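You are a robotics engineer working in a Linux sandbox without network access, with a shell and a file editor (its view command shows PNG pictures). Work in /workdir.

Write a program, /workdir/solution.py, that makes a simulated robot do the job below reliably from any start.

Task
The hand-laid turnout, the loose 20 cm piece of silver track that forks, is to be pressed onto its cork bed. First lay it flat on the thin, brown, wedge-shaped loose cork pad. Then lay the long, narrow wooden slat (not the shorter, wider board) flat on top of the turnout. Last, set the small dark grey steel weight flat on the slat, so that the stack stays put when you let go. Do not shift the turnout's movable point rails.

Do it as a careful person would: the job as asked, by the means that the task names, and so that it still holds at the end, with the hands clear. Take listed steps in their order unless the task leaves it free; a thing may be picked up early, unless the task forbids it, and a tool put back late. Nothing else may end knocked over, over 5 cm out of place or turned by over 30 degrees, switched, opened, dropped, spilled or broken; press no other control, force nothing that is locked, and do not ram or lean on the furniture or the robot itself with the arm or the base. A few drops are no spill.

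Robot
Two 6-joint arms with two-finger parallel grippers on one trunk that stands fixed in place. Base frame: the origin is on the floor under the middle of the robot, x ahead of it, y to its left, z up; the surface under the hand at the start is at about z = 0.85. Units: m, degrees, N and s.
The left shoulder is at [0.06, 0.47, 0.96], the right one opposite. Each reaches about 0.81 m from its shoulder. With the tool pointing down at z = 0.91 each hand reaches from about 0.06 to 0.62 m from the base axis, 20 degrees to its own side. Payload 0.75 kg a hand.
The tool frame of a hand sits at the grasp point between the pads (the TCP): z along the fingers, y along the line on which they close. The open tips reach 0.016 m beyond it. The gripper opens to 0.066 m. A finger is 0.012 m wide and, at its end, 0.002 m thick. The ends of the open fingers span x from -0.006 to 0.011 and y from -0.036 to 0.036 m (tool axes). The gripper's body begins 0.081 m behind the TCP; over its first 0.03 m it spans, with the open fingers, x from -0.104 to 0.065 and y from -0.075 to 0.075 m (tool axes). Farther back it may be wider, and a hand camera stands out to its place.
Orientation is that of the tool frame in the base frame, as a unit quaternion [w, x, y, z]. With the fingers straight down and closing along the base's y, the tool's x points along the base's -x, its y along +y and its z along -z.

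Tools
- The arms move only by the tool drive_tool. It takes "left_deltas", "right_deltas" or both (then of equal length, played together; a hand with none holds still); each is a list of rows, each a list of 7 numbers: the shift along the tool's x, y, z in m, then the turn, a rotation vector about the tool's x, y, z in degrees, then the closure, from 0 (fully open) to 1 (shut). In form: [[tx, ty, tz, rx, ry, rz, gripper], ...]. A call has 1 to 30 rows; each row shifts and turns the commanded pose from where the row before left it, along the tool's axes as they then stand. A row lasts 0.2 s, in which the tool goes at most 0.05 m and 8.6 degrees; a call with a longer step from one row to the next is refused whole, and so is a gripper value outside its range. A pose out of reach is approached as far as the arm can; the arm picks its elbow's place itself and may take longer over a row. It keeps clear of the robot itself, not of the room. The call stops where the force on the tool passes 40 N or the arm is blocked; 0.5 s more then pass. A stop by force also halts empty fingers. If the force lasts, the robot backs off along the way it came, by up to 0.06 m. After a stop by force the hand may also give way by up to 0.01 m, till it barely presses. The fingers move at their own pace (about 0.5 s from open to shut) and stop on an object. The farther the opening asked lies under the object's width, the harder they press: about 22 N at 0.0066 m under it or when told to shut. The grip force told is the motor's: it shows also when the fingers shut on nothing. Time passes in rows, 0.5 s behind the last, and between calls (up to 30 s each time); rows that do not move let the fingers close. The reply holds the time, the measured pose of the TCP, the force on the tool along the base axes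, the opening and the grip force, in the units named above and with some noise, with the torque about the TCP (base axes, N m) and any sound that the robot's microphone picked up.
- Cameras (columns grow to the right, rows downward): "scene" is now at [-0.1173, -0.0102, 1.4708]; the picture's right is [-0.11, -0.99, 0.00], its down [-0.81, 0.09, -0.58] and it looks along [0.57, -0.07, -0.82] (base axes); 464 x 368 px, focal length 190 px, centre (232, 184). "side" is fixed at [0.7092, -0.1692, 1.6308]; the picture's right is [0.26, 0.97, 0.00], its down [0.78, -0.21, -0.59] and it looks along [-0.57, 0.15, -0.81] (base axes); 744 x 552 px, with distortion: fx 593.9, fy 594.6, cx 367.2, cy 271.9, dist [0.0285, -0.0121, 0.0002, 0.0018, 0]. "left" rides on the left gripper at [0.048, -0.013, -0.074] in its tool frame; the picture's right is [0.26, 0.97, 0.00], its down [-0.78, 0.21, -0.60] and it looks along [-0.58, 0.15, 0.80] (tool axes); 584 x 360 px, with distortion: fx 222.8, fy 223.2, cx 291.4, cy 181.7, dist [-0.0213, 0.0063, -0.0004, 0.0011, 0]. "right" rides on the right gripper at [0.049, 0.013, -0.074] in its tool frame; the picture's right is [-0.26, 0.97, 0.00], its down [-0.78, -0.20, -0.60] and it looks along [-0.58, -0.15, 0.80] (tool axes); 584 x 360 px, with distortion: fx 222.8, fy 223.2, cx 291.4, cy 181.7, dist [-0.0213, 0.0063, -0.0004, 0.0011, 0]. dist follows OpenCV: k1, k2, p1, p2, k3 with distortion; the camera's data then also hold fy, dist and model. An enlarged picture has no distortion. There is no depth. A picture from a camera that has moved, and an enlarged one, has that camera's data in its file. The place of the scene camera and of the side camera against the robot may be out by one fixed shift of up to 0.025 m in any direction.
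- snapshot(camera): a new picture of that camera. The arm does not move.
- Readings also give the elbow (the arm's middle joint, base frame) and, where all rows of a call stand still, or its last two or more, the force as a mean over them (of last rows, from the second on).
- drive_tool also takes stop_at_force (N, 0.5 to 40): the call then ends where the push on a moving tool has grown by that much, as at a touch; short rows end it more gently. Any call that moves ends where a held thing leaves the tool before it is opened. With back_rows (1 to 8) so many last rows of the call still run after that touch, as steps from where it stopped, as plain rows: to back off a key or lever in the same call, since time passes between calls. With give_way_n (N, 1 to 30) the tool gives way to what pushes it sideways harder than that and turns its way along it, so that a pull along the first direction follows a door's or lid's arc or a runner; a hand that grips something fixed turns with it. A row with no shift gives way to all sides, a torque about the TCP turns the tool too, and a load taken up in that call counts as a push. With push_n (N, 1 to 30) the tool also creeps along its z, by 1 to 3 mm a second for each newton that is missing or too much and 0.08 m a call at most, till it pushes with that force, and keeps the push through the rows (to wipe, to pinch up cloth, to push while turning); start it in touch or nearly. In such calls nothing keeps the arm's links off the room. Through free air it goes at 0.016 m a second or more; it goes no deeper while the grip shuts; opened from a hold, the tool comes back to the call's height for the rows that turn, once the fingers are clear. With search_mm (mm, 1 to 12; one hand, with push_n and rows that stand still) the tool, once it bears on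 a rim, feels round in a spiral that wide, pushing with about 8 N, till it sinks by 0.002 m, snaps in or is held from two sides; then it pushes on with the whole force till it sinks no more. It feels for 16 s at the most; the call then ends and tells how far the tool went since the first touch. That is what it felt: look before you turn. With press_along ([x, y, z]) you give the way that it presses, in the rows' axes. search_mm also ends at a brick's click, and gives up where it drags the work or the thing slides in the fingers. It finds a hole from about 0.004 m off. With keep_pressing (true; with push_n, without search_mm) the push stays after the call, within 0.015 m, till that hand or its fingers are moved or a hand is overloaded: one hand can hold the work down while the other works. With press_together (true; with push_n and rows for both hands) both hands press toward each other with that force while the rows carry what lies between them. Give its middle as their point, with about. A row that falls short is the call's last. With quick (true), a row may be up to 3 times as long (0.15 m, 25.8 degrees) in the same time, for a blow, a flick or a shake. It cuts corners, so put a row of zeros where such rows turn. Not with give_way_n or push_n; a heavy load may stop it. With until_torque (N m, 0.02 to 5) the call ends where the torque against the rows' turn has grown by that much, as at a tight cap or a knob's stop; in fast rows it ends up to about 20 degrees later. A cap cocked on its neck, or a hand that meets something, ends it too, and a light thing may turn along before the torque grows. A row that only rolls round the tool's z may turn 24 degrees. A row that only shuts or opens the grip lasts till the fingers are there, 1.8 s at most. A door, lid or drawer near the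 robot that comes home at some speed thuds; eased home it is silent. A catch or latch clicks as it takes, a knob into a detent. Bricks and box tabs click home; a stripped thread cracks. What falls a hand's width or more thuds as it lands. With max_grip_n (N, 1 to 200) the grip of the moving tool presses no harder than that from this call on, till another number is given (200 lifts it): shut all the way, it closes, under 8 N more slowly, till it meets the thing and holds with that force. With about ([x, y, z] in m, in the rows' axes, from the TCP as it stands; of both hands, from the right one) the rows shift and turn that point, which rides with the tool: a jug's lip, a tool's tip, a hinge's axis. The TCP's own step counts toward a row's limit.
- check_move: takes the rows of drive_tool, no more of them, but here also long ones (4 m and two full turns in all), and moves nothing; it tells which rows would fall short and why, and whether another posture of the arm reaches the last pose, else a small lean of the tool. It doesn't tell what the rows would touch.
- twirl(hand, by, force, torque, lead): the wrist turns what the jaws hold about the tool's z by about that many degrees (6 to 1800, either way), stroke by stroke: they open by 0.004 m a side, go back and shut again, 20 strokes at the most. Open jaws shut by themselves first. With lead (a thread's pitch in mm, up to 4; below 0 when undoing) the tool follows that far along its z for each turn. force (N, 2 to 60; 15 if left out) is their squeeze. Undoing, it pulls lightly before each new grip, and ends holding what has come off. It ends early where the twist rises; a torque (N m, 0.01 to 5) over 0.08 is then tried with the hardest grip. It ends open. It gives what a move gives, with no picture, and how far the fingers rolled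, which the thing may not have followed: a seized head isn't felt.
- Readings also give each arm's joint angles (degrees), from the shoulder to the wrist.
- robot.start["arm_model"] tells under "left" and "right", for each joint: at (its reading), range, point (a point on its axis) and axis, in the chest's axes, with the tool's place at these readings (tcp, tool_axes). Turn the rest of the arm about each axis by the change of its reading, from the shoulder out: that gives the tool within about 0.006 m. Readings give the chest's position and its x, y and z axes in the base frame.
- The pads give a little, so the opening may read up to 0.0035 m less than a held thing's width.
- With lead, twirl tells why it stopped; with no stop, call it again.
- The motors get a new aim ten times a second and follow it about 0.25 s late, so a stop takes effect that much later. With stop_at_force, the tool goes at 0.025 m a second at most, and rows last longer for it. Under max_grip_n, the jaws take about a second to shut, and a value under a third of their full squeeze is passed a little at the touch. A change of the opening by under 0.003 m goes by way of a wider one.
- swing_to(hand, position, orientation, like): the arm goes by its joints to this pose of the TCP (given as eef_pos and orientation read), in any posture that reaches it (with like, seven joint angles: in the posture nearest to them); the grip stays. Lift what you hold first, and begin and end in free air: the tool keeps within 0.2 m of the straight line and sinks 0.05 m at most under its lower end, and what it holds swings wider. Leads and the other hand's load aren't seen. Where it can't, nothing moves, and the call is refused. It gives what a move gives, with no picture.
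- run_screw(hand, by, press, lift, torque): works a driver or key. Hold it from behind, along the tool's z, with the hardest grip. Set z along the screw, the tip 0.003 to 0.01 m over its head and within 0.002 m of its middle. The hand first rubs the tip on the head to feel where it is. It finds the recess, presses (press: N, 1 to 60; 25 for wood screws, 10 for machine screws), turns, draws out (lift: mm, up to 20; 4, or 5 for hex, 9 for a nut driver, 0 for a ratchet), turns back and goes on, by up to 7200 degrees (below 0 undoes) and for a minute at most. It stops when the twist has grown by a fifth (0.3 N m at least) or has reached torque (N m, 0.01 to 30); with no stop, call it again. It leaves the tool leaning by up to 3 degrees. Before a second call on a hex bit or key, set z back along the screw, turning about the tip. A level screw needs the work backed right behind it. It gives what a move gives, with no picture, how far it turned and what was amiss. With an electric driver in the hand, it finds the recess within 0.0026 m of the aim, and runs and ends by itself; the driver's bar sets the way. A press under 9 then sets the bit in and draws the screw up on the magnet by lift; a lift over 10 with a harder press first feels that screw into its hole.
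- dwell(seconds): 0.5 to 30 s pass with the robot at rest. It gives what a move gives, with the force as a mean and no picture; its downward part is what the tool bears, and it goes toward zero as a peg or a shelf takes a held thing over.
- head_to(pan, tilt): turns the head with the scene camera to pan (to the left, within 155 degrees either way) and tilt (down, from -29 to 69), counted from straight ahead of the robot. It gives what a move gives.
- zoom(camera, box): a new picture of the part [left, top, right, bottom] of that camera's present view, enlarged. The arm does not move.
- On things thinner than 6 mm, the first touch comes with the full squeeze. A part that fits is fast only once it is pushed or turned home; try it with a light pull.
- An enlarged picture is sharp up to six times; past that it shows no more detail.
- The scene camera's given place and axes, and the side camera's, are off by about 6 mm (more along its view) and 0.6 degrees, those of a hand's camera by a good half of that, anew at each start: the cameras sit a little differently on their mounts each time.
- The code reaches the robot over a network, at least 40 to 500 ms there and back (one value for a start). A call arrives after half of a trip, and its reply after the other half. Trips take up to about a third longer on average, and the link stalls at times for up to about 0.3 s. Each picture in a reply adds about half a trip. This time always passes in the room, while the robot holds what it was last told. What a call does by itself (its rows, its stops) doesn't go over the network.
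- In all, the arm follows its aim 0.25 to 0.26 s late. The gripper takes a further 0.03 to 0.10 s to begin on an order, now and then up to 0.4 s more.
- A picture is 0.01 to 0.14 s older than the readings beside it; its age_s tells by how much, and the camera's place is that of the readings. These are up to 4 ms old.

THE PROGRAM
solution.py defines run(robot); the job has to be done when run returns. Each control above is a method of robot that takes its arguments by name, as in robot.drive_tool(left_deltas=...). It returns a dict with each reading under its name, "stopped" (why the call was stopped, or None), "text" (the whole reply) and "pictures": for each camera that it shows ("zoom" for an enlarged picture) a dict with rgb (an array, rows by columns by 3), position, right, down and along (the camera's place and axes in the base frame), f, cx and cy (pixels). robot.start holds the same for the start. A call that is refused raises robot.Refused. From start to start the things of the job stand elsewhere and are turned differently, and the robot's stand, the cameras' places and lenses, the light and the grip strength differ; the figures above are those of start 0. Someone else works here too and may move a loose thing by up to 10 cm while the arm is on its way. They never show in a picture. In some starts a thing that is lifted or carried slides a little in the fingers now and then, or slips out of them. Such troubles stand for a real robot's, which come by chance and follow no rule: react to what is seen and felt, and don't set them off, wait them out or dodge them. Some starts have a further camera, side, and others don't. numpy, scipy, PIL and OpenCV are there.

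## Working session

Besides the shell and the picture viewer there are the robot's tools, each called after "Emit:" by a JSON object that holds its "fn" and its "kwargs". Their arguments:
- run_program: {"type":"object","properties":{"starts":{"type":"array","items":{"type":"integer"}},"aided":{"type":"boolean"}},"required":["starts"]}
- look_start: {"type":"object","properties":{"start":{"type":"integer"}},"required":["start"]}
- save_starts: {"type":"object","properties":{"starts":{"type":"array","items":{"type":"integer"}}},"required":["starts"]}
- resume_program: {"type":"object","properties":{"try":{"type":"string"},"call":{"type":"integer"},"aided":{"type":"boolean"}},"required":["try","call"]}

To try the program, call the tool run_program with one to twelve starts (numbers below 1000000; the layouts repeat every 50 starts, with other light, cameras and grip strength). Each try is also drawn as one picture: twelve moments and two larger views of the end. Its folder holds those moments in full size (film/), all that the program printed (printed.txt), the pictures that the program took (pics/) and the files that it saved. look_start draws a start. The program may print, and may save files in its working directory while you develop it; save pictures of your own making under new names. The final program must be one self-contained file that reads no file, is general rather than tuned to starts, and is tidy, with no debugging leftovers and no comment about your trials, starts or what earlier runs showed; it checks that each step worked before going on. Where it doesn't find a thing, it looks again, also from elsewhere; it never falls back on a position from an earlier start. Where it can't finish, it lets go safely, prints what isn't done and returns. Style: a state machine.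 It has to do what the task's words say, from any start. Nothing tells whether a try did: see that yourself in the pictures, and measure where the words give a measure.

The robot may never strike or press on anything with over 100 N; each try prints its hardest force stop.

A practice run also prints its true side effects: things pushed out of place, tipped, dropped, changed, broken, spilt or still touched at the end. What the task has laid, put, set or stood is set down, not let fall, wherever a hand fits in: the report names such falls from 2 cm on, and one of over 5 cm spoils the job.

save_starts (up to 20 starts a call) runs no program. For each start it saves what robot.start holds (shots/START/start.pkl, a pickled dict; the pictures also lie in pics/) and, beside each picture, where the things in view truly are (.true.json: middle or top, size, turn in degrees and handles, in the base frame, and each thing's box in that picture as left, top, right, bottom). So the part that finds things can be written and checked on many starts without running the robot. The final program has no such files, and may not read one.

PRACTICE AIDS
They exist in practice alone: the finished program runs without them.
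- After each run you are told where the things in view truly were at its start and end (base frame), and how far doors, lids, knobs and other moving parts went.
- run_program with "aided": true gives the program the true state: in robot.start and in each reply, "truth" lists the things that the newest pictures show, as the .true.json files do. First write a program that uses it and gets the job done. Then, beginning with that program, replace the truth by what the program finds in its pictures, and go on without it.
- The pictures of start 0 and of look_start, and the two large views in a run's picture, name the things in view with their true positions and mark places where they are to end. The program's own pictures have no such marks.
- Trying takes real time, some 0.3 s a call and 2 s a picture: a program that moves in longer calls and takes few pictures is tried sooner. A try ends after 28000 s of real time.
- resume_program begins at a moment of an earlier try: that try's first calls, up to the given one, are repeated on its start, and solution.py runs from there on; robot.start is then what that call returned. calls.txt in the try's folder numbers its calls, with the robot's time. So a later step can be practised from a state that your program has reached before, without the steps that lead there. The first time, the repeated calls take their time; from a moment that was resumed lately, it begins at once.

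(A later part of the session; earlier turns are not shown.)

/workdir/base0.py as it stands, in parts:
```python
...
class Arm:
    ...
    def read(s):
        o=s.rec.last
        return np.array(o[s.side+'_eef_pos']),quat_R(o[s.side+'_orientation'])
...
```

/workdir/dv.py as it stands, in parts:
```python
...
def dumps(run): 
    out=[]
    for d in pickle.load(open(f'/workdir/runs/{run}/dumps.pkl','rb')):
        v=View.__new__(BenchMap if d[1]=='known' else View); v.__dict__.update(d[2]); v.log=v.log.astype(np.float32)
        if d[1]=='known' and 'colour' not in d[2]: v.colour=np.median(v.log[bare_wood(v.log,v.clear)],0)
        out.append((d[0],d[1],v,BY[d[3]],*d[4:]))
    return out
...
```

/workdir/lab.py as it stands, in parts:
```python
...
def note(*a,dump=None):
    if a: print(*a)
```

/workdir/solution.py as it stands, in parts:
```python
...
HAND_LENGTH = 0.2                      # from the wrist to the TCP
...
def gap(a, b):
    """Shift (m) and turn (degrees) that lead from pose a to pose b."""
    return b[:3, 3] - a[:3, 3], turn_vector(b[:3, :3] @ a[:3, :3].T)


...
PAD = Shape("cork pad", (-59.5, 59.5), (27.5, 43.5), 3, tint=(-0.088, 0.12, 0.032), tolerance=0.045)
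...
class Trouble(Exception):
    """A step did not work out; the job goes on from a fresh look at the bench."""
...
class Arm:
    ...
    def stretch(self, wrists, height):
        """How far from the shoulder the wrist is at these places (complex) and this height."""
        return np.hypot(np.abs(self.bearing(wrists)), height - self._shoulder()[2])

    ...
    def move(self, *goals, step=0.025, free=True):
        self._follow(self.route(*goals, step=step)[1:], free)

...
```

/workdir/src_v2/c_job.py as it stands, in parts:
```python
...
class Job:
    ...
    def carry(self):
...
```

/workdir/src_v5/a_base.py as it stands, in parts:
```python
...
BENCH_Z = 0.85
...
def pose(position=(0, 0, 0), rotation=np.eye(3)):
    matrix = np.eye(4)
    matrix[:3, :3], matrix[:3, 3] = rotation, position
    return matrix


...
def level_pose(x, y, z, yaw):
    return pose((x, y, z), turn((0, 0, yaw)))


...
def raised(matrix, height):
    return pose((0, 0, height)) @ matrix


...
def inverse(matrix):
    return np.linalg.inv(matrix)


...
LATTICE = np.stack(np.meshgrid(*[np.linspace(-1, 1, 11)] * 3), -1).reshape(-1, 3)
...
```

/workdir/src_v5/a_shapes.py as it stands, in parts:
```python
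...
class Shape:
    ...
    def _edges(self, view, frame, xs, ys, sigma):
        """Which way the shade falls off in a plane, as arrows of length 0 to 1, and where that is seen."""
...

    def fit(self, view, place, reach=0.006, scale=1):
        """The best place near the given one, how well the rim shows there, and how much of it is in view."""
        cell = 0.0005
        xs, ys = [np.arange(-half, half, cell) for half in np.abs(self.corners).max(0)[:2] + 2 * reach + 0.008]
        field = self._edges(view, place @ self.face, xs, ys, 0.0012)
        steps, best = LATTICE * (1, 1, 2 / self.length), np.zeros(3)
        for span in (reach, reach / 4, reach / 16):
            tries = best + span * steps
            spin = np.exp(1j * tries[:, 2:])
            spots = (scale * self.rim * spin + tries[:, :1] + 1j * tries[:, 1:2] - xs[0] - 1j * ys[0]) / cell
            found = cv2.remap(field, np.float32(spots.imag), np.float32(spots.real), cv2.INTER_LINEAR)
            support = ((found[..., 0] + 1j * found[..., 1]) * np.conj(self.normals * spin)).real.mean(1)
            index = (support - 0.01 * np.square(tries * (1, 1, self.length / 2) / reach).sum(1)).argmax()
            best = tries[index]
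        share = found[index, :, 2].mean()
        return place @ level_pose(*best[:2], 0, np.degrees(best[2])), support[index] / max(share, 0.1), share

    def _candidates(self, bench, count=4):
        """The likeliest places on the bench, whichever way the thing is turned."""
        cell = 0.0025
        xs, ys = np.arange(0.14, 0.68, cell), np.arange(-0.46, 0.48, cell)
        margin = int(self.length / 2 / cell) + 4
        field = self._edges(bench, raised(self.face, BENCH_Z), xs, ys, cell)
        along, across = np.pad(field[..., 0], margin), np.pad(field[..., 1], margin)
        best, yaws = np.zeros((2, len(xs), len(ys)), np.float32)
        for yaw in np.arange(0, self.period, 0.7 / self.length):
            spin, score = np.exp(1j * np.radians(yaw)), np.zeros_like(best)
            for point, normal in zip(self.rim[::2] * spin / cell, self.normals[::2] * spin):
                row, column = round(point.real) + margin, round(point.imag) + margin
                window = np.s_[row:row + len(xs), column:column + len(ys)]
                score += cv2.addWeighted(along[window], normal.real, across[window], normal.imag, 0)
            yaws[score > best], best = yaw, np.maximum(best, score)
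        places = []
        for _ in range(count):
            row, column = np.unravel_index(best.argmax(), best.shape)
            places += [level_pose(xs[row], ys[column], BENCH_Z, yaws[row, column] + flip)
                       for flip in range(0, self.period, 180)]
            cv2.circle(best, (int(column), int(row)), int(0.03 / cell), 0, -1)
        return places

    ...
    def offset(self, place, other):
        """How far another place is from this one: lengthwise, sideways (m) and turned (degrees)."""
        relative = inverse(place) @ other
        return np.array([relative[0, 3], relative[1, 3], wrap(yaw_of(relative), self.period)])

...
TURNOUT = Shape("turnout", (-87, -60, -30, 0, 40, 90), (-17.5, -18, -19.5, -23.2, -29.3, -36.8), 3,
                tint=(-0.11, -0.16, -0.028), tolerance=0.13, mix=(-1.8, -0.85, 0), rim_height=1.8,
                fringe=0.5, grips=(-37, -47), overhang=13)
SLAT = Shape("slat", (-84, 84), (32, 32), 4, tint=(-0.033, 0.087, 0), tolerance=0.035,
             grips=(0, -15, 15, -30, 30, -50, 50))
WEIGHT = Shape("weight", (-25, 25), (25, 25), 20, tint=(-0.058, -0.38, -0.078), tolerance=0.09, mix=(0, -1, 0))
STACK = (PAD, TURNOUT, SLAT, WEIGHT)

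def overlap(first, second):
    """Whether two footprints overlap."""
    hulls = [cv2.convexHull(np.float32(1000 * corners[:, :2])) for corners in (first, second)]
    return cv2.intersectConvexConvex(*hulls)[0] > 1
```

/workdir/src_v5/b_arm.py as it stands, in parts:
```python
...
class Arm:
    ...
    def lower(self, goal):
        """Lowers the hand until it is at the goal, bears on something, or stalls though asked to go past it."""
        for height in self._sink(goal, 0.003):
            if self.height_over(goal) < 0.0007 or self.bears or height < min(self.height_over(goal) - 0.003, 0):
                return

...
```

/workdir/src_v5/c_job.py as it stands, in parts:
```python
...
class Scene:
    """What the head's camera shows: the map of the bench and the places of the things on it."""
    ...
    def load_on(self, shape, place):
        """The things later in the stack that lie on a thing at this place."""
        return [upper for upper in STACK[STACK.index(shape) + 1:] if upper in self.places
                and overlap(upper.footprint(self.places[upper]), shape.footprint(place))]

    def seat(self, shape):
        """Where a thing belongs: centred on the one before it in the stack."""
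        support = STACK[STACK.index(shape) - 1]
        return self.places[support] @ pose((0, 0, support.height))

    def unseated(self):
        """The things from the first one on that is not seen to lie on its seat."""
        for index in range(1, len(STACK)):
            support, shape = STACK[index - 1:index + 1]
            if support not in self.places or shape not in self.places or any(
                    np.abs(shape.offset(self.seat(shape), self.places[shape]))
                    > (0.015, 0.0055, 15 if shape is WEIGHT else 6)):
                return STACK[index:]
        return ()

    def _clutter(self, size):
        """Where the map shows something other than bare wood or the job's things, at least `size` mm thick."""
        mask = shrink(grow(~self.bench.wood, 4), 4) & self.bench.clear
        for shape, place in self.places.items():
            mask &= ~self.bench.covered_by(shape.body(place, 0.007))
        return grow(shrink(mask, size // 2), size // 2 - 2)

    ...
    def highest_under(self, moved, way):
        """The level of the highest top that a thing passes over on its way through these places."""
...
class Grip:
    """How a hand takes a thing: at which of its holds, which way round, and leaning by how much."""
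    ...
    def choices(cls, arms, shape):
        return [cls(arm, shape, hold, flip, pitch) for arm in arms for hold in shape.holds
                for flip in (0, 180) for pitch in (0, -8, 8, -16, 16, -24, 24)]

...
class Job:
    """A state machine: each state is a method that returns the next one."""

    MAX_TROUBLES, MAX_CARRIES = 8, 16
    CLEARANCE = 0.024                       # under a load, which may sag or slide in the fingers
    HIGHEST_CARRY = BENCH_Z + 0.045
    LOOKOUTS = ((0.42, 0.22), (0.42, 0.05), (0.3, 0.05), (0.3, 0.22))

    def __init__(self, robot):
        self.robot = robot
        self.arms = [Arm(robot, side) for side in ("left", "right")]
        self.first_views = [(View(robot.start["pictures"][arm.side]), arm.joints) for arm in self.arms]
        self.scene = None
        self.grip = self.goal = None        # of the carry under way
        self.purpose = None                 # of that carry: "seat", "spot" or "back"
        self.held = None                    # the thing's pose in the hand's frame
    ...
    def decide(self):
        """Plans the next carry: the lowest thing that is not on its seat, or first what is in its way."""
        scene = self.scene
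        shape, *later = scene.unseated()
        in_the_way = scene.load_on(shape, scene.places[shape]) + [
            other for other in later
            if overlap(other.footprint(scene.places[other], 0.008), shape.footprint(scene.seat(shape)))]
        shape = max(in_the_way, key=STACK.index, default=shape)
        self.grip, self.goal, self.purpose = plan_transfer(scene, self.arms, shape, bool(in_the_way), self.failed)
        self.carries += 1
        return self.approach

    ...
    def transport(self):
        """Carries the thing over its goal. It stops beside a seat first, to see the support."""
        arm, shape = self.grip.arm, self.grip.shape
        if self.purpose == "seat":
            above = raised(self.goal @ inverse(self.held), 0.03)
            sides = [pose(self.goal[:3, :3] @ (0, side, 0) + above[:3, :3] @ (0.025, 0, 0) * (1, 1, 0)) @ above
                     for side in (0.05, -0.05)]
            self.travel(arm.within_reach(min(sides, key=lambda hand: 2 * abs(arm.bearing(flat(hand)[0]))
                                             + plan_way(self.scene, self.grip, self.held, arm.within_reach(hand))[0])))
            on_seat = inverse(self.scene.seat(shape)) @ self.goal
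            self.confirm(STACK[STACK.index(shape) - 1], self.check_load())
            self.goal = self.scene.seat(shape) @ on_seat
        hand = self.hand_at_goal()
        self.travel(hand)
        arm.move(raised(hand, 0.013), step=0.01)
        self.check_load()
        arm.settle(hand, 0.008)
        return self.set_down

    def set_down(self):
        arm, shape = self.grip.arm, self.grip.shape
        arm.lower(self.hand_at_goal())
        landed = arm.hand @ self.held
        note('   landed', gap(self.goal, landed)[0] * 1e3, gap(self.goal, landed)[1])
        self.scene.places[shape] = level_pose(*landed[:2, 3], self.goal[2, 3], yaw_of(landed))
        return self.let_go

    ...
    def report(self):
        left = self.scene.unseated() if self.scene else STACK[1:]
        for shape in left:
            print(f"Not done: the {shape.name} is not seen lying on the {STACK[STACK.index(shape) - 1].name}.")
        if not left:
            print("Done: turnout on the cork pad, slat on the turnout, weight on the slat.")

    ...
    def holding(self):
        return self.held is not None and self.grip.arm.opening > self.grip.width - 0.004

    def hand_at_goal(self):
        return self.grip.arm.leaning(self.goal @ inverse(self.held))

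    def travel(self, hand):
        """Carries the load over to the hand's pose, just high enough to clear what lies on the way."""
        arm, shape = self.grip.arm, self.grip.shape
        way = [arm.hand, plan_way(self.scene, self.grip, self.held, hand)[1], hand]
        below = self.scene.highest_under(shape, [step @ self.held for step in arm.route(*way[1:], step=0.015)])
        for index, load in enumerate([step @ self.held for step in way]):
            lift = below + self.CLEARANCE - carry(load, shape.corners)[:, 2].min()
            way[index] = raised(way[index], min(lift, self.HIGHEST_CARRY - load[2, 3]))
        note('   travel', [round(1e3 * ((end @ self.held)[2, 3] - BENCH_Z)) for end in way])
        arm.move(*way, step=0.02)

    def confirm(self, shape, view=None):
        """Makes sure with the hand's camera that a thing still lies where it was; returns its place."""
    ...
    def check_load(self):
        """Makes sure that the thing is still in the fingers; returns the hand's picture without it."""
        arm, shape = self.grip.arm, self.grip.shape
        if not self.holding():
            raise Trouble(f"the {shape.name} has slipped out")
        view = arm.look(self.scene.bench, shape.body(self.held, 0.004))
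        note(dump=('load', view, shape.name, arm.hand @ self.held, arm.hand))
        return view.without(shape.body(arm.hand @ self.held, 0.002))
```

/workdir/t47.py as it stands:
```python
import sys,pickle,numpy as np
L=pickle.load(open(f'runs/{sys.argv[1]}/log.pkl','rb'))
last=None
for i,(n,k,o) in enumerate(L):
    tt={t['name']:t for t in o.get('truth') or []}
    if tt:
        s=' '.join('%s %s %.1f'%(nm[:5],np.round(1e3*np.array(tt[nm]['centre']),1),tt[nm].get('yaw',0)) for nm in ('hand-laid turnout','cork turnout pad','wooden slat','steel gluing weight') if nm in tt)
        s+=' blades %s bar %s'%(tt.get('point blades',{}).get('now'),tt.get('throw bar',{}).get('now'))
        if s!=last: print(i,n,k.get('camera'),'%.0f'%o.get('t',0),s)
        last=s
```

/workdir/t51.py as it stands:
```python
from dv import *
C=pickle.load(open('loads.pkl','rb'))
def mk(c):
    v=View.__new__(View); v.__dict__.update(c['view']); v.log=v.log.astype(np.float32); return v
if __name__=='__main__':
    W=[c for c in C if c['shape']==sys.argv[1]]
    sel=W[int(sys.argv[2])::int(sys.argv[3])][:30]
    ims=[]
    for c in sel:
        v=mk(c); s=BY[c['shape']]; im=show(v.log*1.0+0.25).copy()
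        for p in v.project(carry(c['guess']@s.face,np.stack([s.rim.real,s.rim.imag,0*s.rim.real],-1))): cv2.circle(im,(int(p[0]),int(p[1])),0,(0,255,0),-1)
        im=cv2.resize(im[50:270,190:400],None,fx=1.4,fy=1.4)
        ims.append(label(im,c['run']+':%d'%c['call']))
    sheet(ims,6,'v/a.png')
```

```bash
cd /workdir; python3 t53.py weight "dict(near=1,side=1,inx=.00075,iny=.00037,dx=np.arange(-.018,.018,.0005),v=0)" "dict(near=1,side=1,inx=.0005,iny=.0005,dx=np.arange(-.018,.018,.0005))" "dict(near=1,side=0,inx=.0007,dx=np.arange(-.018,.018,.0005))" "dict(near=1,side=1,inx=.00075,iny=.00037,dx=np.arange(-.018,.018,.0005),prior=0)"; grep -e PLAN -e TROUBLE -e landed -e "confirm" runs/016_start15/trace.txt; python3 t47.py 016_start15 | awk '{print $1,$4,$6,$7,$8,$9,$10,$11,$12,$13,$14,$15,$16,$17,$18,$19,$20,$21,$22,$23}' | head -70
```

```text
dict(near=1,side=1,inx=.00075,iny=.00037,dx=np.arange(-.018,.018,.0005),v=0)
  z [-2.1 -1.5 -0.9 -0.4  0.2  1.5  1.8] foot [-1.6 -1.5 -0.8 -0.3  0.2  1.5  2.7] score [0.65 0.72 0.79 0.84 0.89 0.91 0.91]
dict(near=1,side=1,inx=.0005,iny=.0005,dx=np.arange(-.018,.018,.0005))
  z [-2.3 -1.8 -1.3 -0.7  0.1  0.8  1.5] foot [-2.4 -1.7 -1.2 -0.5  0.   1.1  2.6] score [0.65 0.73 0.81 0.86 0.91 0.92 0.93]
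dict(near=1,side=0,inx=.0007,dx=np.arange(-.018,.018,.0005))
  z [-2.8 -1.7 -0.7 -0.1  0.5  1.6  2.7] foot [-1.9 -1.6 -0.7 -0.   0.5  2.3  3.3] score [0.57 0.83 0.89 0.91 0.91 0.92 0.93]
dict(near=1,side=1,inx=.00075,iny=.00037,dx=np.arange(-.018,.018,.0005),prior=0)
  z [-2.3 -1.5 -0.9 -0.4  0.3  1.5  2. ] foot [-1.6 -1.5 -0.9 -0.3  0.2  1.5  2.8] score [0.65 0.72 0.79 0.84 0.89 0.91 0.91]
  8   5.2 PLAN turnout right offset -0.037 flip 180 pitch 0 seat [ 0.28 -0.16  0.85] -86 cost 1.2
 10  34.3    confirm turnout [ 0.97 -0.   -0.13] score 0.85 share 0.55
 12  38.4    confirm turnout [ 3.45 -4.28  0.42] score -0.00 share 0.51
 12  38.4 TROUBLE the turnout is not where it was
 17  46.3 PLAN turnout right offset -0.037 flip 0 pitch 0 seat [ 0.28 -0.16  0.85] -86 cost 1.6
 19  54.6    confirm turnout [ 0.52  0.07 -0.17] score 0.85 share 1.00
 21  58.4    confirm turnout [-0.08  0.07 -0.13] score 0.86 share 1.00
 33  78.2 TROUBLE right arm: stopped in row 14 (right hand): the held thing left the tool; the commanded pose is now the measured one
 38  85.4 PLAN turnout right offset -0.037 flip 180 pitch 0 seat [ 0.28 -0.16  0.85] -86 cost 2.6
 40  94.5    confirm turnout [1.12 0.37 0.08] score 0.85 share 0.55
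 42  98.5    confirm turnout [1.35 0.53 0.34] score 0.85 share 0.54
 59 129.3    confirm cork pad [ 0.98 -0.08  0.  ] score 0.92 share 0.39
 60 133.8 TROUBLE right arm: stopped in row 6 (right hand): the held thing left the tool; the commanded pose is now the measured one
 65 139.7 PLAN slat left offset 0.0 flip 180 pitch 8 spot [ 0.34 -0.02  0.85] 135 cost 10.4
 67 159.3    confirm slat [-0.98  0.6  -0.26] score 0.89 share 0.71
 69 163.4    confirm slat [-0.98  0.52 -0.05] score 0.90 share 0.73
 86 192.8    landed [ 0.17 -0.15  0.27] [-0.03 -0.06 -0.06]
 91 199.1 PLAN slat right offset 0.0 flip 0 pitch 0 seat [ 0.29 -0.16  0.86] 95 cost 0.5
 93 209.9    confirm slat [1.5  0.45 0.26] score 0.89 share 0.78
 95 213.9    confirm slat [1.72 0.38 0.41] score 0.89 share 0.77
107 234.7    confirm turnout [-1.58  2.85  1.65] score 0.87 share 0.26
118 252.6    landed [2.56 2.26 0.96] [ 0.48 -0.27  0.03]
123 259.1 PLAN slat right offset 0.0 flip 0 pitch 0 spot [ 0.36 -0.11  0.85] 90 cost 19.3
125 273.6    confirm slat [ 0.98 -0.52  0.05] score 0.92 share 0.78
127 278.1    confirm slat [ 1.05 -0.45  0.05] score 0.90 share 0.77
146 308.9    landed [0.88 0.41 2.6 ] [ 0.04 -0.   -0.01]
151 315.3 PLAN turnout right offset -0.037 flip 0 pitch 0 seat [ 0.28 -0.16  0.85] -86 cost 14.3
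153 324.8    confirm turnout [-3.6   2.17 -1.95] score 0.86 share 1.00
155 329.0    confirm turnout [-3.9   0.07 -0.08] score 0.86 share 0.98
172 356.9    confirm cork pad [-5.32  2.48 -4.19] score 0.68 share 0.34
183 374.0    landed [-0.11  0.25  0.36] [ 0.1  -0.05 -0.14]
188 381.1 PLAN slat right offset 0.0 flip 0 pitch 0 seat [ 0.29 -0.16  0.86] 89 cost 0.1
190 391.3    confirm slat [ 1.5   0.52 -0.05] score 0.88 share 0.77
192 396.1    confirm slat [1.42 0.45 0.  ] score 0.89 share 0.77
218 441.5    confirm turnout [-1.95 -0.15  1.48] score 0.86 share 0.27
227 456.8    landed [ 1.73  0.77 -0.6 ] [ 0.41 -0.32 -0.31]
232 463.1 PLAN weight left offset 0.0 flip 180 pitch 0 spot [0.29 0.03 0.85] 105 cost 8.4
234 472.8    confirm weight [-0.52 -0.45 -0.17] score 0.91 share 1.00
236 476.4    confirm weight [-0.52 -0.45 -0.17] score 0.89 share 1.00
260 513.8    landed [ 0.22  1.61 -0.19] [ 0.16  0.04 -0.19]
265 519.6 PLAN weight right offset 0.0 flip 0 pitch 0 seat [ 0.29 -0.16  0.86] 89 cost 0.1
267 529.1    confirm weight [-0.45 -0.75  0.34] score 0.89 share 1.00
269 532.6    confirm weight [-0.53 -0.75  0.34] score 0.88 share 1.00
283 556.9    confirm slat [-1.65  0.38  0.82] score 0.93 share 0.18
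293 572.7    landed [-0.4  -0.44 -0.05] [-0.07 -0.03  0.11]
0 0 [359. -60. 851.] -90.0 cork [ 288. -166. 851.] -90.0 woode [432. 59. 852.] 65.0 steel [303. 76.
11 38 [400. -89. 851.] -97.0 cork [ 288. -166. 851.] -90.0 woode [432. 59. 852.] 65.0 steel [303. 76.
29 70 [400. -90. 851.] -97.0 cork [ 288. -166. 851.] -90.0 woode [432. 59. 852.] 65.0 steel [303. 76.
31 74 [401. -91. 872.] -97.0 cork [ 288. -166. 851.] -90.0 woode [432. 59. 852.] 65.0 steel [303. 76.
33 78 [ 367. -122. 851.] -134.0 cork [ 288. -166. 851.] -90.0 woode [432. 59. 852.] 65.0 steel [303.
54 121 [ 368. -122. 851.] -134.0 cork [ 288. -166. 851.] -90.0 woode [432. 59. 852.] 65.0 steel [303.
56 125 [ 367. -124. 871.] -134.0 cork [ 288. -166. 851.] -90.0 woode [432. 59. 852.] 65.0 steel [303.
58 129 [ 330. -190. 871.] -173.0 cork [ 288. -166. 851.] -90.0 woode [432. 59. 852.] 65.0 steel [303.
60 134 [ 285. -169. 854.] -172.0 cork [ 288. -166. 851.] -90.0 woode [432. 59. 852.] 65.0 steel [303.
77 177 [ 285. -169. 854.] -172.0 cork [ 288. -166. 851.] -90.0 woode [431. 59. 852.] 65.0 steel [303.
79 180 [ 285. -169. 854.] -172.0 cork [ 288. -166. 851.] -90.0 woode [431. 59. 873.] 65.0 steel [303.
81 186 [ 285. -169. 854.] -172.0 cork [ 288. -166. 851.] -90.0 woode [339. -31. 895.] 135.0 steel [303.
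82 188 [ 285. -169. 854.] -172.0 cork [ 288. -166. 851.] -90.0 woode [338. -32. 866.] 136.0 steel [303.
84 190 [ 285. -169. 854.] -172.0 cork [ 288. -166. 851.] -90.0 woode [337. -30. 857.] 136.0 steel [303.
85 192 [ 285. -169. 854.] -172.0 cork [ 288. -166. 851.] -90.0 woode [337. -31. 855.] 135.0 steel [303.
86 193 [ 285. -169. 854.] -172.0 cork [ 288. -166. 851.] -90.0 woode [337. -31. 852.] 135.0 steel [303.
104 230 [ 285. -169. 854.] -172.0 cork [ 288. -166. 851.] -90.0 woode [337. -31. 873.] 135.0 steel [303.
106 235 [ 285. -169. 854.] -172.0 cork [ 288. -166. 851.] -90.0 woode [ 343. -186. 873.] 95.0 steel
108 238 [ 285. -169. 854.] -172.0 cork [ 288. -166. 851.] -90.0 woode [ 292. -166. 878.] 97.0 steel
109 240 [ 285. -169. 854.] -172.0 cork [ 288. -166. 851.] -90.0 woode [ 291. -165. 869.] 97.0 steel
111 243 [ 285. -169. 854.] -172.0 cork [ 288. -166. 851.] -90.0 woode [ 291. -165. 863.] 97.0 steel
112 244 [ 285. -169. 854.] -172.0 cork [ 288. -166. 851.] -90.0 woode [ 292. -166. 861.] 97.0 steel
113 246 [ 285. -169. 854.] -172.0 cork [ 288. -166. 851.] -90.0 woode [ 292. -168. 858.] 97.0 steel
114 247 [ 286. -169. 854.] -172.0 cork [ 288. -166. 851.] -90.0 woode [ 293. -167. 858.] 97.0 steel
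115 248 [ 286. -168. 854.] -172.0 cork [ 289. -165. 851.] -90.0 woode [ 294. -166. 858.] 97.0 steel
116 250 [ 287. -167. 854.] -172.0 cork [ 289. -165. 851.] -90.0 woode [ 294. -165. 857.] 97.0 steel
118 253 [ 287. -166. 854.] -172.0 cork [ 289. -164. 851.] -90.0 woode [ 295. -164. 857.] 97.0 steel
119 255 [ 287. -166. 854.] -172.0 cork [ 289. -164. 851.] -90.0 woode [ 295. -164. 858.] 97.0 steel
133 289 [ 287. -166. 854.] -172.0 cork [ 289. -164. 851.] -90.0 woode [ 294. -163. 858.] 97.0 steel
134 290 [ 287. -166. 854.] -172.0 cork [ 289. -164. 851.] -90.0 woode [ 295. -163. 858.] 97.0 steel
135 292 [ 287. -166. 854.] -172.0 cork [ 289. -164. 851.] -90.0 woode [ 294. -165. 878.] 96.0 steel
136 0 [ 287. -166. 854.] -172.0 cork [ 289. -164. 851.] -90.0 woode [ 294. -164. 878.] 96.0 steel
137 296 [ 287. -166. 854.] -172.0 cork [ 289. -164. 851.] -90.0 woode [ 358. -111. 879.] 90.0 steel
138 298 [ 287. -166. 854.] -172.0 cork [ 289. -164. 851.] -90.0 woode [ 360. -111. 862.] 90.0 steel
140 300 [ 287. -166. 854.] -172.0 cork [ 289. -164. 851.] -90.0 woode [ 361. -113. 858.] 90.0 steel
141 302 [ 287. -166. 854.] -172.0 cork [ 289. -164. 851.] -90.0 woode [ 361. -113. 854.] 90.0 steel
142 303 [ 287. -166. 854.] -172.0 cork [ 289. -164. 851.] -90.0 woode [ 361. -114. 852.] 90.0 steel
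143 305 [ 287. -166. 854.] -172.0 cork [ 289. -164. 851.] -90.0 woode [ 362. -112. 852.] 90.0 steel
162 340 [ 288. -165. 854.] -172.0 cork [ 290. -163. 851.] -90.0 woode [ 362. -112. 852.] 90.0 steel
163 342 [ 287. -165. 854.] -172.0 cork [ 289. -163. 851.] -90.0 woode [ 362. -112. 852.] 90.0 steel
164 343 [ 288. -165. 854.] -172.0 cork [ 290. -163. 851.] -90.0 woode [ 362. -112. 852.] 90.0 steel
166 346 [ 289. -164. 854.] -172.0 cork [ 291. -162. 851.] -90.0 woode [ 362. -112. 852.] 90.0 steel
167 350 [ 286. -165. 854.] -171.0 cork [ 293. -162. 851.] -91.0 woode [ 362. -112. 852.] 90.0 steel
168 351 [ 285. -165. 854.] -172.0 cork [ 293. -161. 851.] -91.0 woode [ 362. -112. 852.] 90.0 steel
169 354 [ 287. -166. 876.] -173.0 cork [ 293. -162. 851.] -91.0 woode [ 362. -112. 852.] 90.0 steel
170 0 [ 288. -166. 876.] -173.0 cork [ 293. -162. 851.] -91.0 woode [ 362. -112. 852.] 90.0 steel
171 357 [ 326. -140. 876.] -173.0 cork [ 293. -162. 851.] -91.0 woode [ 362. -112. 852.] 90.0 steel
173 360 [ 280. -168. 874.] -177.0 cork [ 293. -162. 851.] -91.0 woode [ 362. -112. 852.] 90.0 steel
174 362 [ 280. -167. 864.] -177.0 cork [ 293. -162. 851.] -91.0 woode [ 362. -112. 852.] 90.0 steel
176 364 [ 279. -168. 859.] -177.0 cork [ 293. -162. 851.] -91.0 woode [ 362. -112. 852.] 90.0 steel
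177 366 [ 279. -167. 858.] -177.0 cork [ 293. -162. 851.] -91.0 woode [ 362. -112. 852.] 90.0 steel
178 367 [ 279. -166. 857.] -177.0 cork [ 293. -162. 851.] -91.0 woode [ 362. -112. 852.] 90.0 steel
179 369 [ 279. -166. 855.] -177.0 cork [ 293. -162. 851.] -91.0 woode [ 362. -112. 852.] 90.0 steel
180 370 [ 280. -167. 855.] -177.0 cork [ 293. -162. 851.] -91.0 woode [ 362. -112. 852.] 90.0 steel
182 373 [ 280. -167. 854.] -177.0 cork [ 293. -162. 851.] -91.0 woode [ 362. -112. 852.] 90.0 steel
213 434 [ 280. -167. 854.] -177.0 cork [ 293. -162. 851.] -91.0 woode [ 361. -111. 852.] 90.0 steel
215 437 [ 280. -167. 854.] -177.0 cork [ 293. -162. 851.] -91.0 woode [ 361. -112. 876.] 90.0 steel
217 442 [ 280. -167. 854.] -177.0 cork [ 293. -162. 851.] -91.0 woode [ 336. -191. 875.] 90.0 steel
219 445 [ 280. -167. 854.] -177.0 cork [ 293. -162. 851.] -91.0 woode [ 288. -167. 882.] 90.0 steel
220 447 [ 280. -167. 854.] -177.0 cork [ 293. -162. 851.] -91.0 woode [ 288. -166. 873.] 90.0 steel
222 450 [ 280. -167. 854.] -177.0 cork [ 293. -162. 851.] -91.0 woode [ 287. -166. 867.] 90.0 steel
223 451 [ 280. -167. 854.] -177.0 cork [ 293. -162. 851.] -91.0 woode [ 287. -166. 864.] 90.0 steel
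224 453 [ 280. -167. 854.] -177.0 cork [ 293. -162. 851.] -91.0 woode [ 287. -166. 863.] 90.0 steel
225 454 [ 280. -167. 854.] -177.0 cork [ 293. -162. 851.] -91.0 woode [ 286. -165. 859.] 89.0 steel
226 456 [ 279. -167. 854.] -178.0 cork [ 293. -162. 851.] -91.0 woode [ 287. -166. 858.] 89.0 steel
227 457 [ 279. -166. 853.] -178.0 cork [ 293. -162. 851.] -91.0 woode [ 288. -165. 857.] 89.0 steel
228 459 [ 279. -166. 854.] -178.0 cork [ 293. -161. 851.] -91.0 woode [ 288. -165. 858.] 89.0 steel
248 496 [ 279. -166. 854.] -178.0 cork [ 293. -161. 851.] -91.0 woode [ 288. -165. 858.] 89.0 steel
250 499 [ 279. -166. 854.] -178.0 cork [ 293. -161. 851.] -91.0 woode [ 288. -165. 858.] 89.0 steel
252 503 [ 279. -166. 854.] -178.0 cork [ 293. -161. 851.] -91.0 woode [ 288. -165. 858.] 89.0 steel
```

```bash
cd /workdir; python3 - <<'E'
import re
p='src/a_shapes.py'; s=open(p).read()
old=s[s.index("    def fit(self, view, place, reach"):s.index("    def _candidates")]
new='''    def _matcher(self, view, place, margin):
        """A function that tells how well rims (complex, in the face's plane) show, and how much of each is in view."""
        cell = 0.0005
        xs, ys = [np.arange(-half, half, cell) for half in np.abs(self.corners).max(0)[:2] + margin]
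        field = self._edges(view, place @ self.face, xs, ys, 0.0012)

        def match(rims, normals):
            spots = (rims - xs[0] - 1j * ys[0]) / cell
            found = cv2.remap(field, np.float32(spots.imag), np.float32(spots.real), cv2.INTER_LINEAR)
            return ((found[..., 0] + 1j * found[..., 1]) * np.conj(normals)).real.mean(1), found[..., 2].mean(1)
        return match

    def fit(self, view, place, reach=0.006, scale=1):
        """The best place near the given one, how well the rim shows there, and how much of it is in view."""
        match = self._matcher(view, place, 2 * reach + 0.008)
        steps, best = LATTICE * (1, 1, 2 / self.length), np.zeros(3)
        for span in (reach, reach / 4, reach / 16):
            tries = best + span * steps
            spin = np.exp(1j * tries[:, 2:])
            support, share = match(scale * self.rim * spin + tries[:, :1] + 1j * tries[:, 1:2], self.normals * spin)
            index = (support - 0.01 * np.square(tries * (1, 1, self.length / 2) / reach).sum(1)).argmax()
            best = tries[index]
        found = place @ level_pose(*best[:2], 0, np.degrees(best[2]))
        return found, support[index] / max(share[index], 0.1), share[index]

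    def fit_in_fingers(self, view, place):
        """The place of a bevelled, dark thing that may have slid along and down between the fingers."""
        view = copy.copy(view)
        view.clear = np.ones_like(view.clear)
        eye = carry(inverse(place @ self.face), view.eye)
        foot = eye @ (1, 1j, 0)
        along, down = np.mgrid[-0.018:0.018:0.0005, -0.003:0.017:0.00025].reshape(2, -1, 1)
        rims = foot + (0.97 * self.rim + along - foot) * eye[2] / (eye[2] + down)
        support, _ = self._matcher(view, place, 0.025)(rims, self.normals)
        best = support.argmax()
        note('   in fingers %.1f %.1f %.2f' % (1e3 * along[best, 0], 1e3 * down[best, 0], support[best]))
        return place @ pose((along[best, 0], 0, -down[best, 0])) if support[best] > 0.55 else place

'''
s=s.replace(old,new); open(p,'w').write(s)
p='src/c_job.py'; s=open(p).read()
s=s.replace('''        note(dump=('load', view, shape.name, arm.hand @ self.held, arm.hand))
''','''        note(dump=('load', view, shape.name, arm.hand @ self.held, arm.hand))
        if shape is WEIGHT:
            self.held = inverse(arm.hand) @ shape.fit_in_fingers(view, arm.hand @ self.held)
''')
s=s.replace('''    def set_down(self):
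        arm, shape = self.grip.arm, self.grip.shape
        arm.lower(self.hand_at_goal())
''','''    def set_down(self):
        """Lowers the thing onto its goal. Over the turnout it stops just short: rubbing would drag the point rails."""
        arm, shape = self.grip.arm, self.grip.shape
        arm.lower(raised(self.hand_at_goal(), self.SHORT_BY[shape] if self.goal[2, 3] > BENCH_Z else 0))
''')
s=s.replace('''    HIGHEST_CARRY = BENCH_Z + 0.045
''','''    HIGHEST_CARRY = BENCH_Z + 0.045
    SHORT_BY = {TURNOUT: 0, SLAT: 0.003, WEIGHT: 0.002}
''')
old=s[s.index("    def unseated(self):"):s.index("    def _clutter")]
new='''    def _seated(self, shape):
        """Whether a thing is seen on its seat. One that already bears a load is given more leeway."""
        if shape not in self.places or below(shape) not in self.places:
            return False
        place = self.places[shape]
        leeway = np.array([0.014, 0.0045, 12 if shape is WEIGHT else 4]) * (1.4 if self.load_on(shape, place) else 1)
        return all(np.abs(shape.offset(self.seat(shape), place)) < leeway)

    def unseated(self):
        """The things from the first one on that is not seen to lie on its seat."""
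        return next((STACK[index:] for index in range(1, len(STACK)) if not self._seated(STACK[index])), ())

'''
s=s.replace(old,new)
s=s.replace('''        support = STACK[STACK.index(shape) - 1]
        return self.places[support] @ pose((0, 0, support.height))''','''        return self.places[below(shape)] @ pose((0, 0, below(shape).height))''')
s=s.replace("self.confirm(STACK[STACK.index(shape) - 1], self.check_load())","self.confirm(below(shape), self.check_load())")
s=s.replace("{STACK[STACK.index(shape) - 1].name}","{below(shape).name}")
s=s.replace('''        below = self.scene.highest_under(''','''        level = self.scene.highest_under(''').replace("lift = below + self.CLEARANCE","lift = level + self.CLEARANCE")
open(p,'w').write(s)
p='src/a_shapes.py'; s=open(p).read()
s=s.replace('''def overlap(first, second):''','''def below(shape):
    """The thing that this one is to lie on."""
    return STACK[STACK.index(shape) - 1]


def overlap(first, second):''')
open(p,'w').write(s)
E
sh build.sh; cat > t54.py <<'E'
from t51 import *
import lab
lab.note=lambda *a,**k:None
R=[]
for c in C:
    if c['shape']!='weight': continue
    pl=WEIGHT.fit_in_fingers(mk(c),c['guess']); cen=carry(pl,(0,0,.01)); R.append(1e3*(cen-c['centre'])@c['guess'][:3,:3])
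print(np.percentile(R,[0,2,16,50,84,98,100],axis=0).T)
for d in dumps('016_start15'):
    if d[0]==172 and d[1]=='confirm':
        p=d[4]
        for i in range(3):
            p,sc,sh=d[3].fit(d[2],p); print(d[3].offset(d[4],p)*(1e3,1e3,1),sc,sh)
        for r in (.008,.01): p,sc,sh=d[3].fit(d[2],d[4],r); print(r,d[3].offset(d[4],p)*(1e3,1e3,1),sc,sh)
E
python3 t54.py; python3 t42.py 016_start15:172 016_start15:107 016_start15:218 016_start15:283
```

```text
[[-1.68 -1.03 -0.43  0.19  0.84  1.79  2.53]
 [-1.5  -1.2  -0.7  -0.28  0.71  1.24  1.92]
 [-2.3  -1.65 -0.92 -0.39  0.26  1.46  2.24]]
[-5.32  2.48 -4.19] 0.6825856864393038 0.3390141
[-5.47  2.56 -4.26] 0.6988300231685336 0.3284361
[-5.54  2.57 -4.26] 0.6822397581202517 0.33490044
0.008 [-4.8   4.2  -2.31] 0.8887775576098103 0.25027654
0.01 [-5.37  2.5  -4.21] 0.6822704424224199 0.33836594
```

View /workdir/v/a.png

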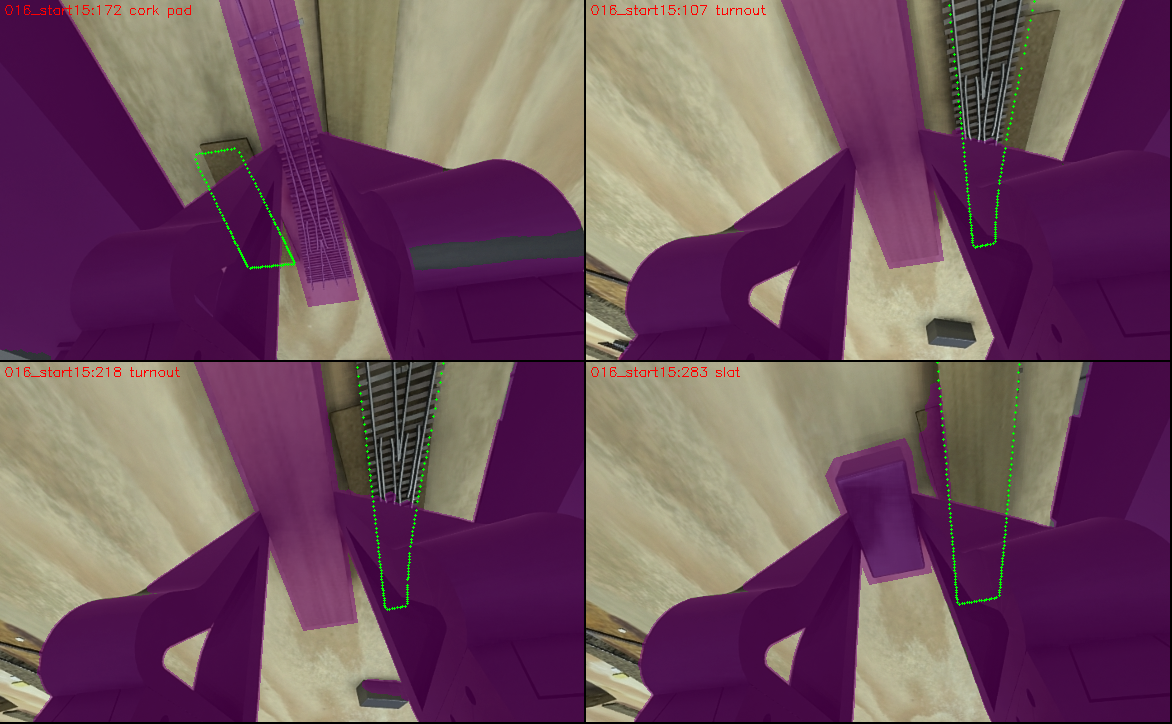

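```bash
cd /workdir; python3 - <<'E'
p='src/c_job.py'; s=open(p).read()
s=s.replace('''        self.grip, self.goal, self.purpose = plan_transfer(scene, self.arms, shape, bool(in_the_way), self.failed)
''','''        # Fingers that take the turnout off the pad may drag the pad, so that has to be seen bare again.
        aside = bool(in_the_way) or shape is TURNOUT and shape in scene.load_on(PAD, scene.places[PAD])
        self.grip, self.goal, self.purpose = plan_transfer(scene, self.arms, shape, aside, self.failed)
''')
open(p,'w').write(s)
E
cat > src/x_inject.py <<'E'

# fault injection (development only)
FLAGS = dict(hide=1, drag=1, askew=1, trouble=2)
_locate = Scene.locate
def locate(self, view):
    _locate(self, view)
    if FLAGS['hide'] and view is self.bench:
        FLAGS['hide'] = 0; note('INJECT hide'); self.places.pop(SLAT, None); self.places.pop(PAD, None)
Scene.locate = locate
_choices = Grip.choices.__func__
_cost = Grip.cost
_plan = plan_transfer
def plan_transfer(scene, arms, shape, aside, failed):
    if shape is TURNOUT and FLAGS['drag']:
        FLAGS['drag'] = 0; note('INJECT drag')
        failed = failed + 100 * [g.key for g in Grip.choices(arms, shape) if abs(g.pitch) < 16]
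    return _plan(scene, arms, shape, aside, failed)
_hand_at_goal = Job.hand_at_goal
def hand_at_goal(self):
    if self.grip.shape is WEIGHT and self.purpose == 'seat':
        arm = self.grip.arm; hand = self.goal @ inverse(self.held); wrist = carry(hand, (0, 0, -HAND_LENGTH))
        arm.SAFE_STRETCH = arm.stretch(wrist @ (1, 1j, 0), wrist[2] + 0.015) - 0.02
        out = _hand_at_goal(self); del arm.SAFE_STRETCH
        note('INJECT lean', gap(hand, out)[1]); return out
    out = _hand_at_goal(self)
    if self.grip.shape is TURNOUT and self.purpose == 'seat' and FLAGS['askew']:
        out = self.goal @ level_pose(0, 0.006, 0, 5) @ inverse(self.held)
    return out
Job.hand_at_goal = hand_at_goal
_let_go = Job.let_go
def let_go(self):
    if self.grip.shape is TURNOUT and self.purpose == 'seat' and self.held is not None and self.holding(): FLAGS['askew'] = 0
    return _let_go(self)
Job.let_go = let_go
_travel = Job.travel
def travel(self, hand):
    if self.grip.shape is SLAT and FLAGS['trouble']:
        FLAGS['trouble'] -= 1
        self.grip.arm.move(pose((-0.01, 0.005, 0)) @ self.grip.arm.hand)
        raise Trouble('INJECT')
    return _travel(self, hand)
Job.travel = travel
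E
sh build.sh; cat src/x_inject.py >> solution.py; python3 -m py_compile solution.py
```

```text
(no output)
```

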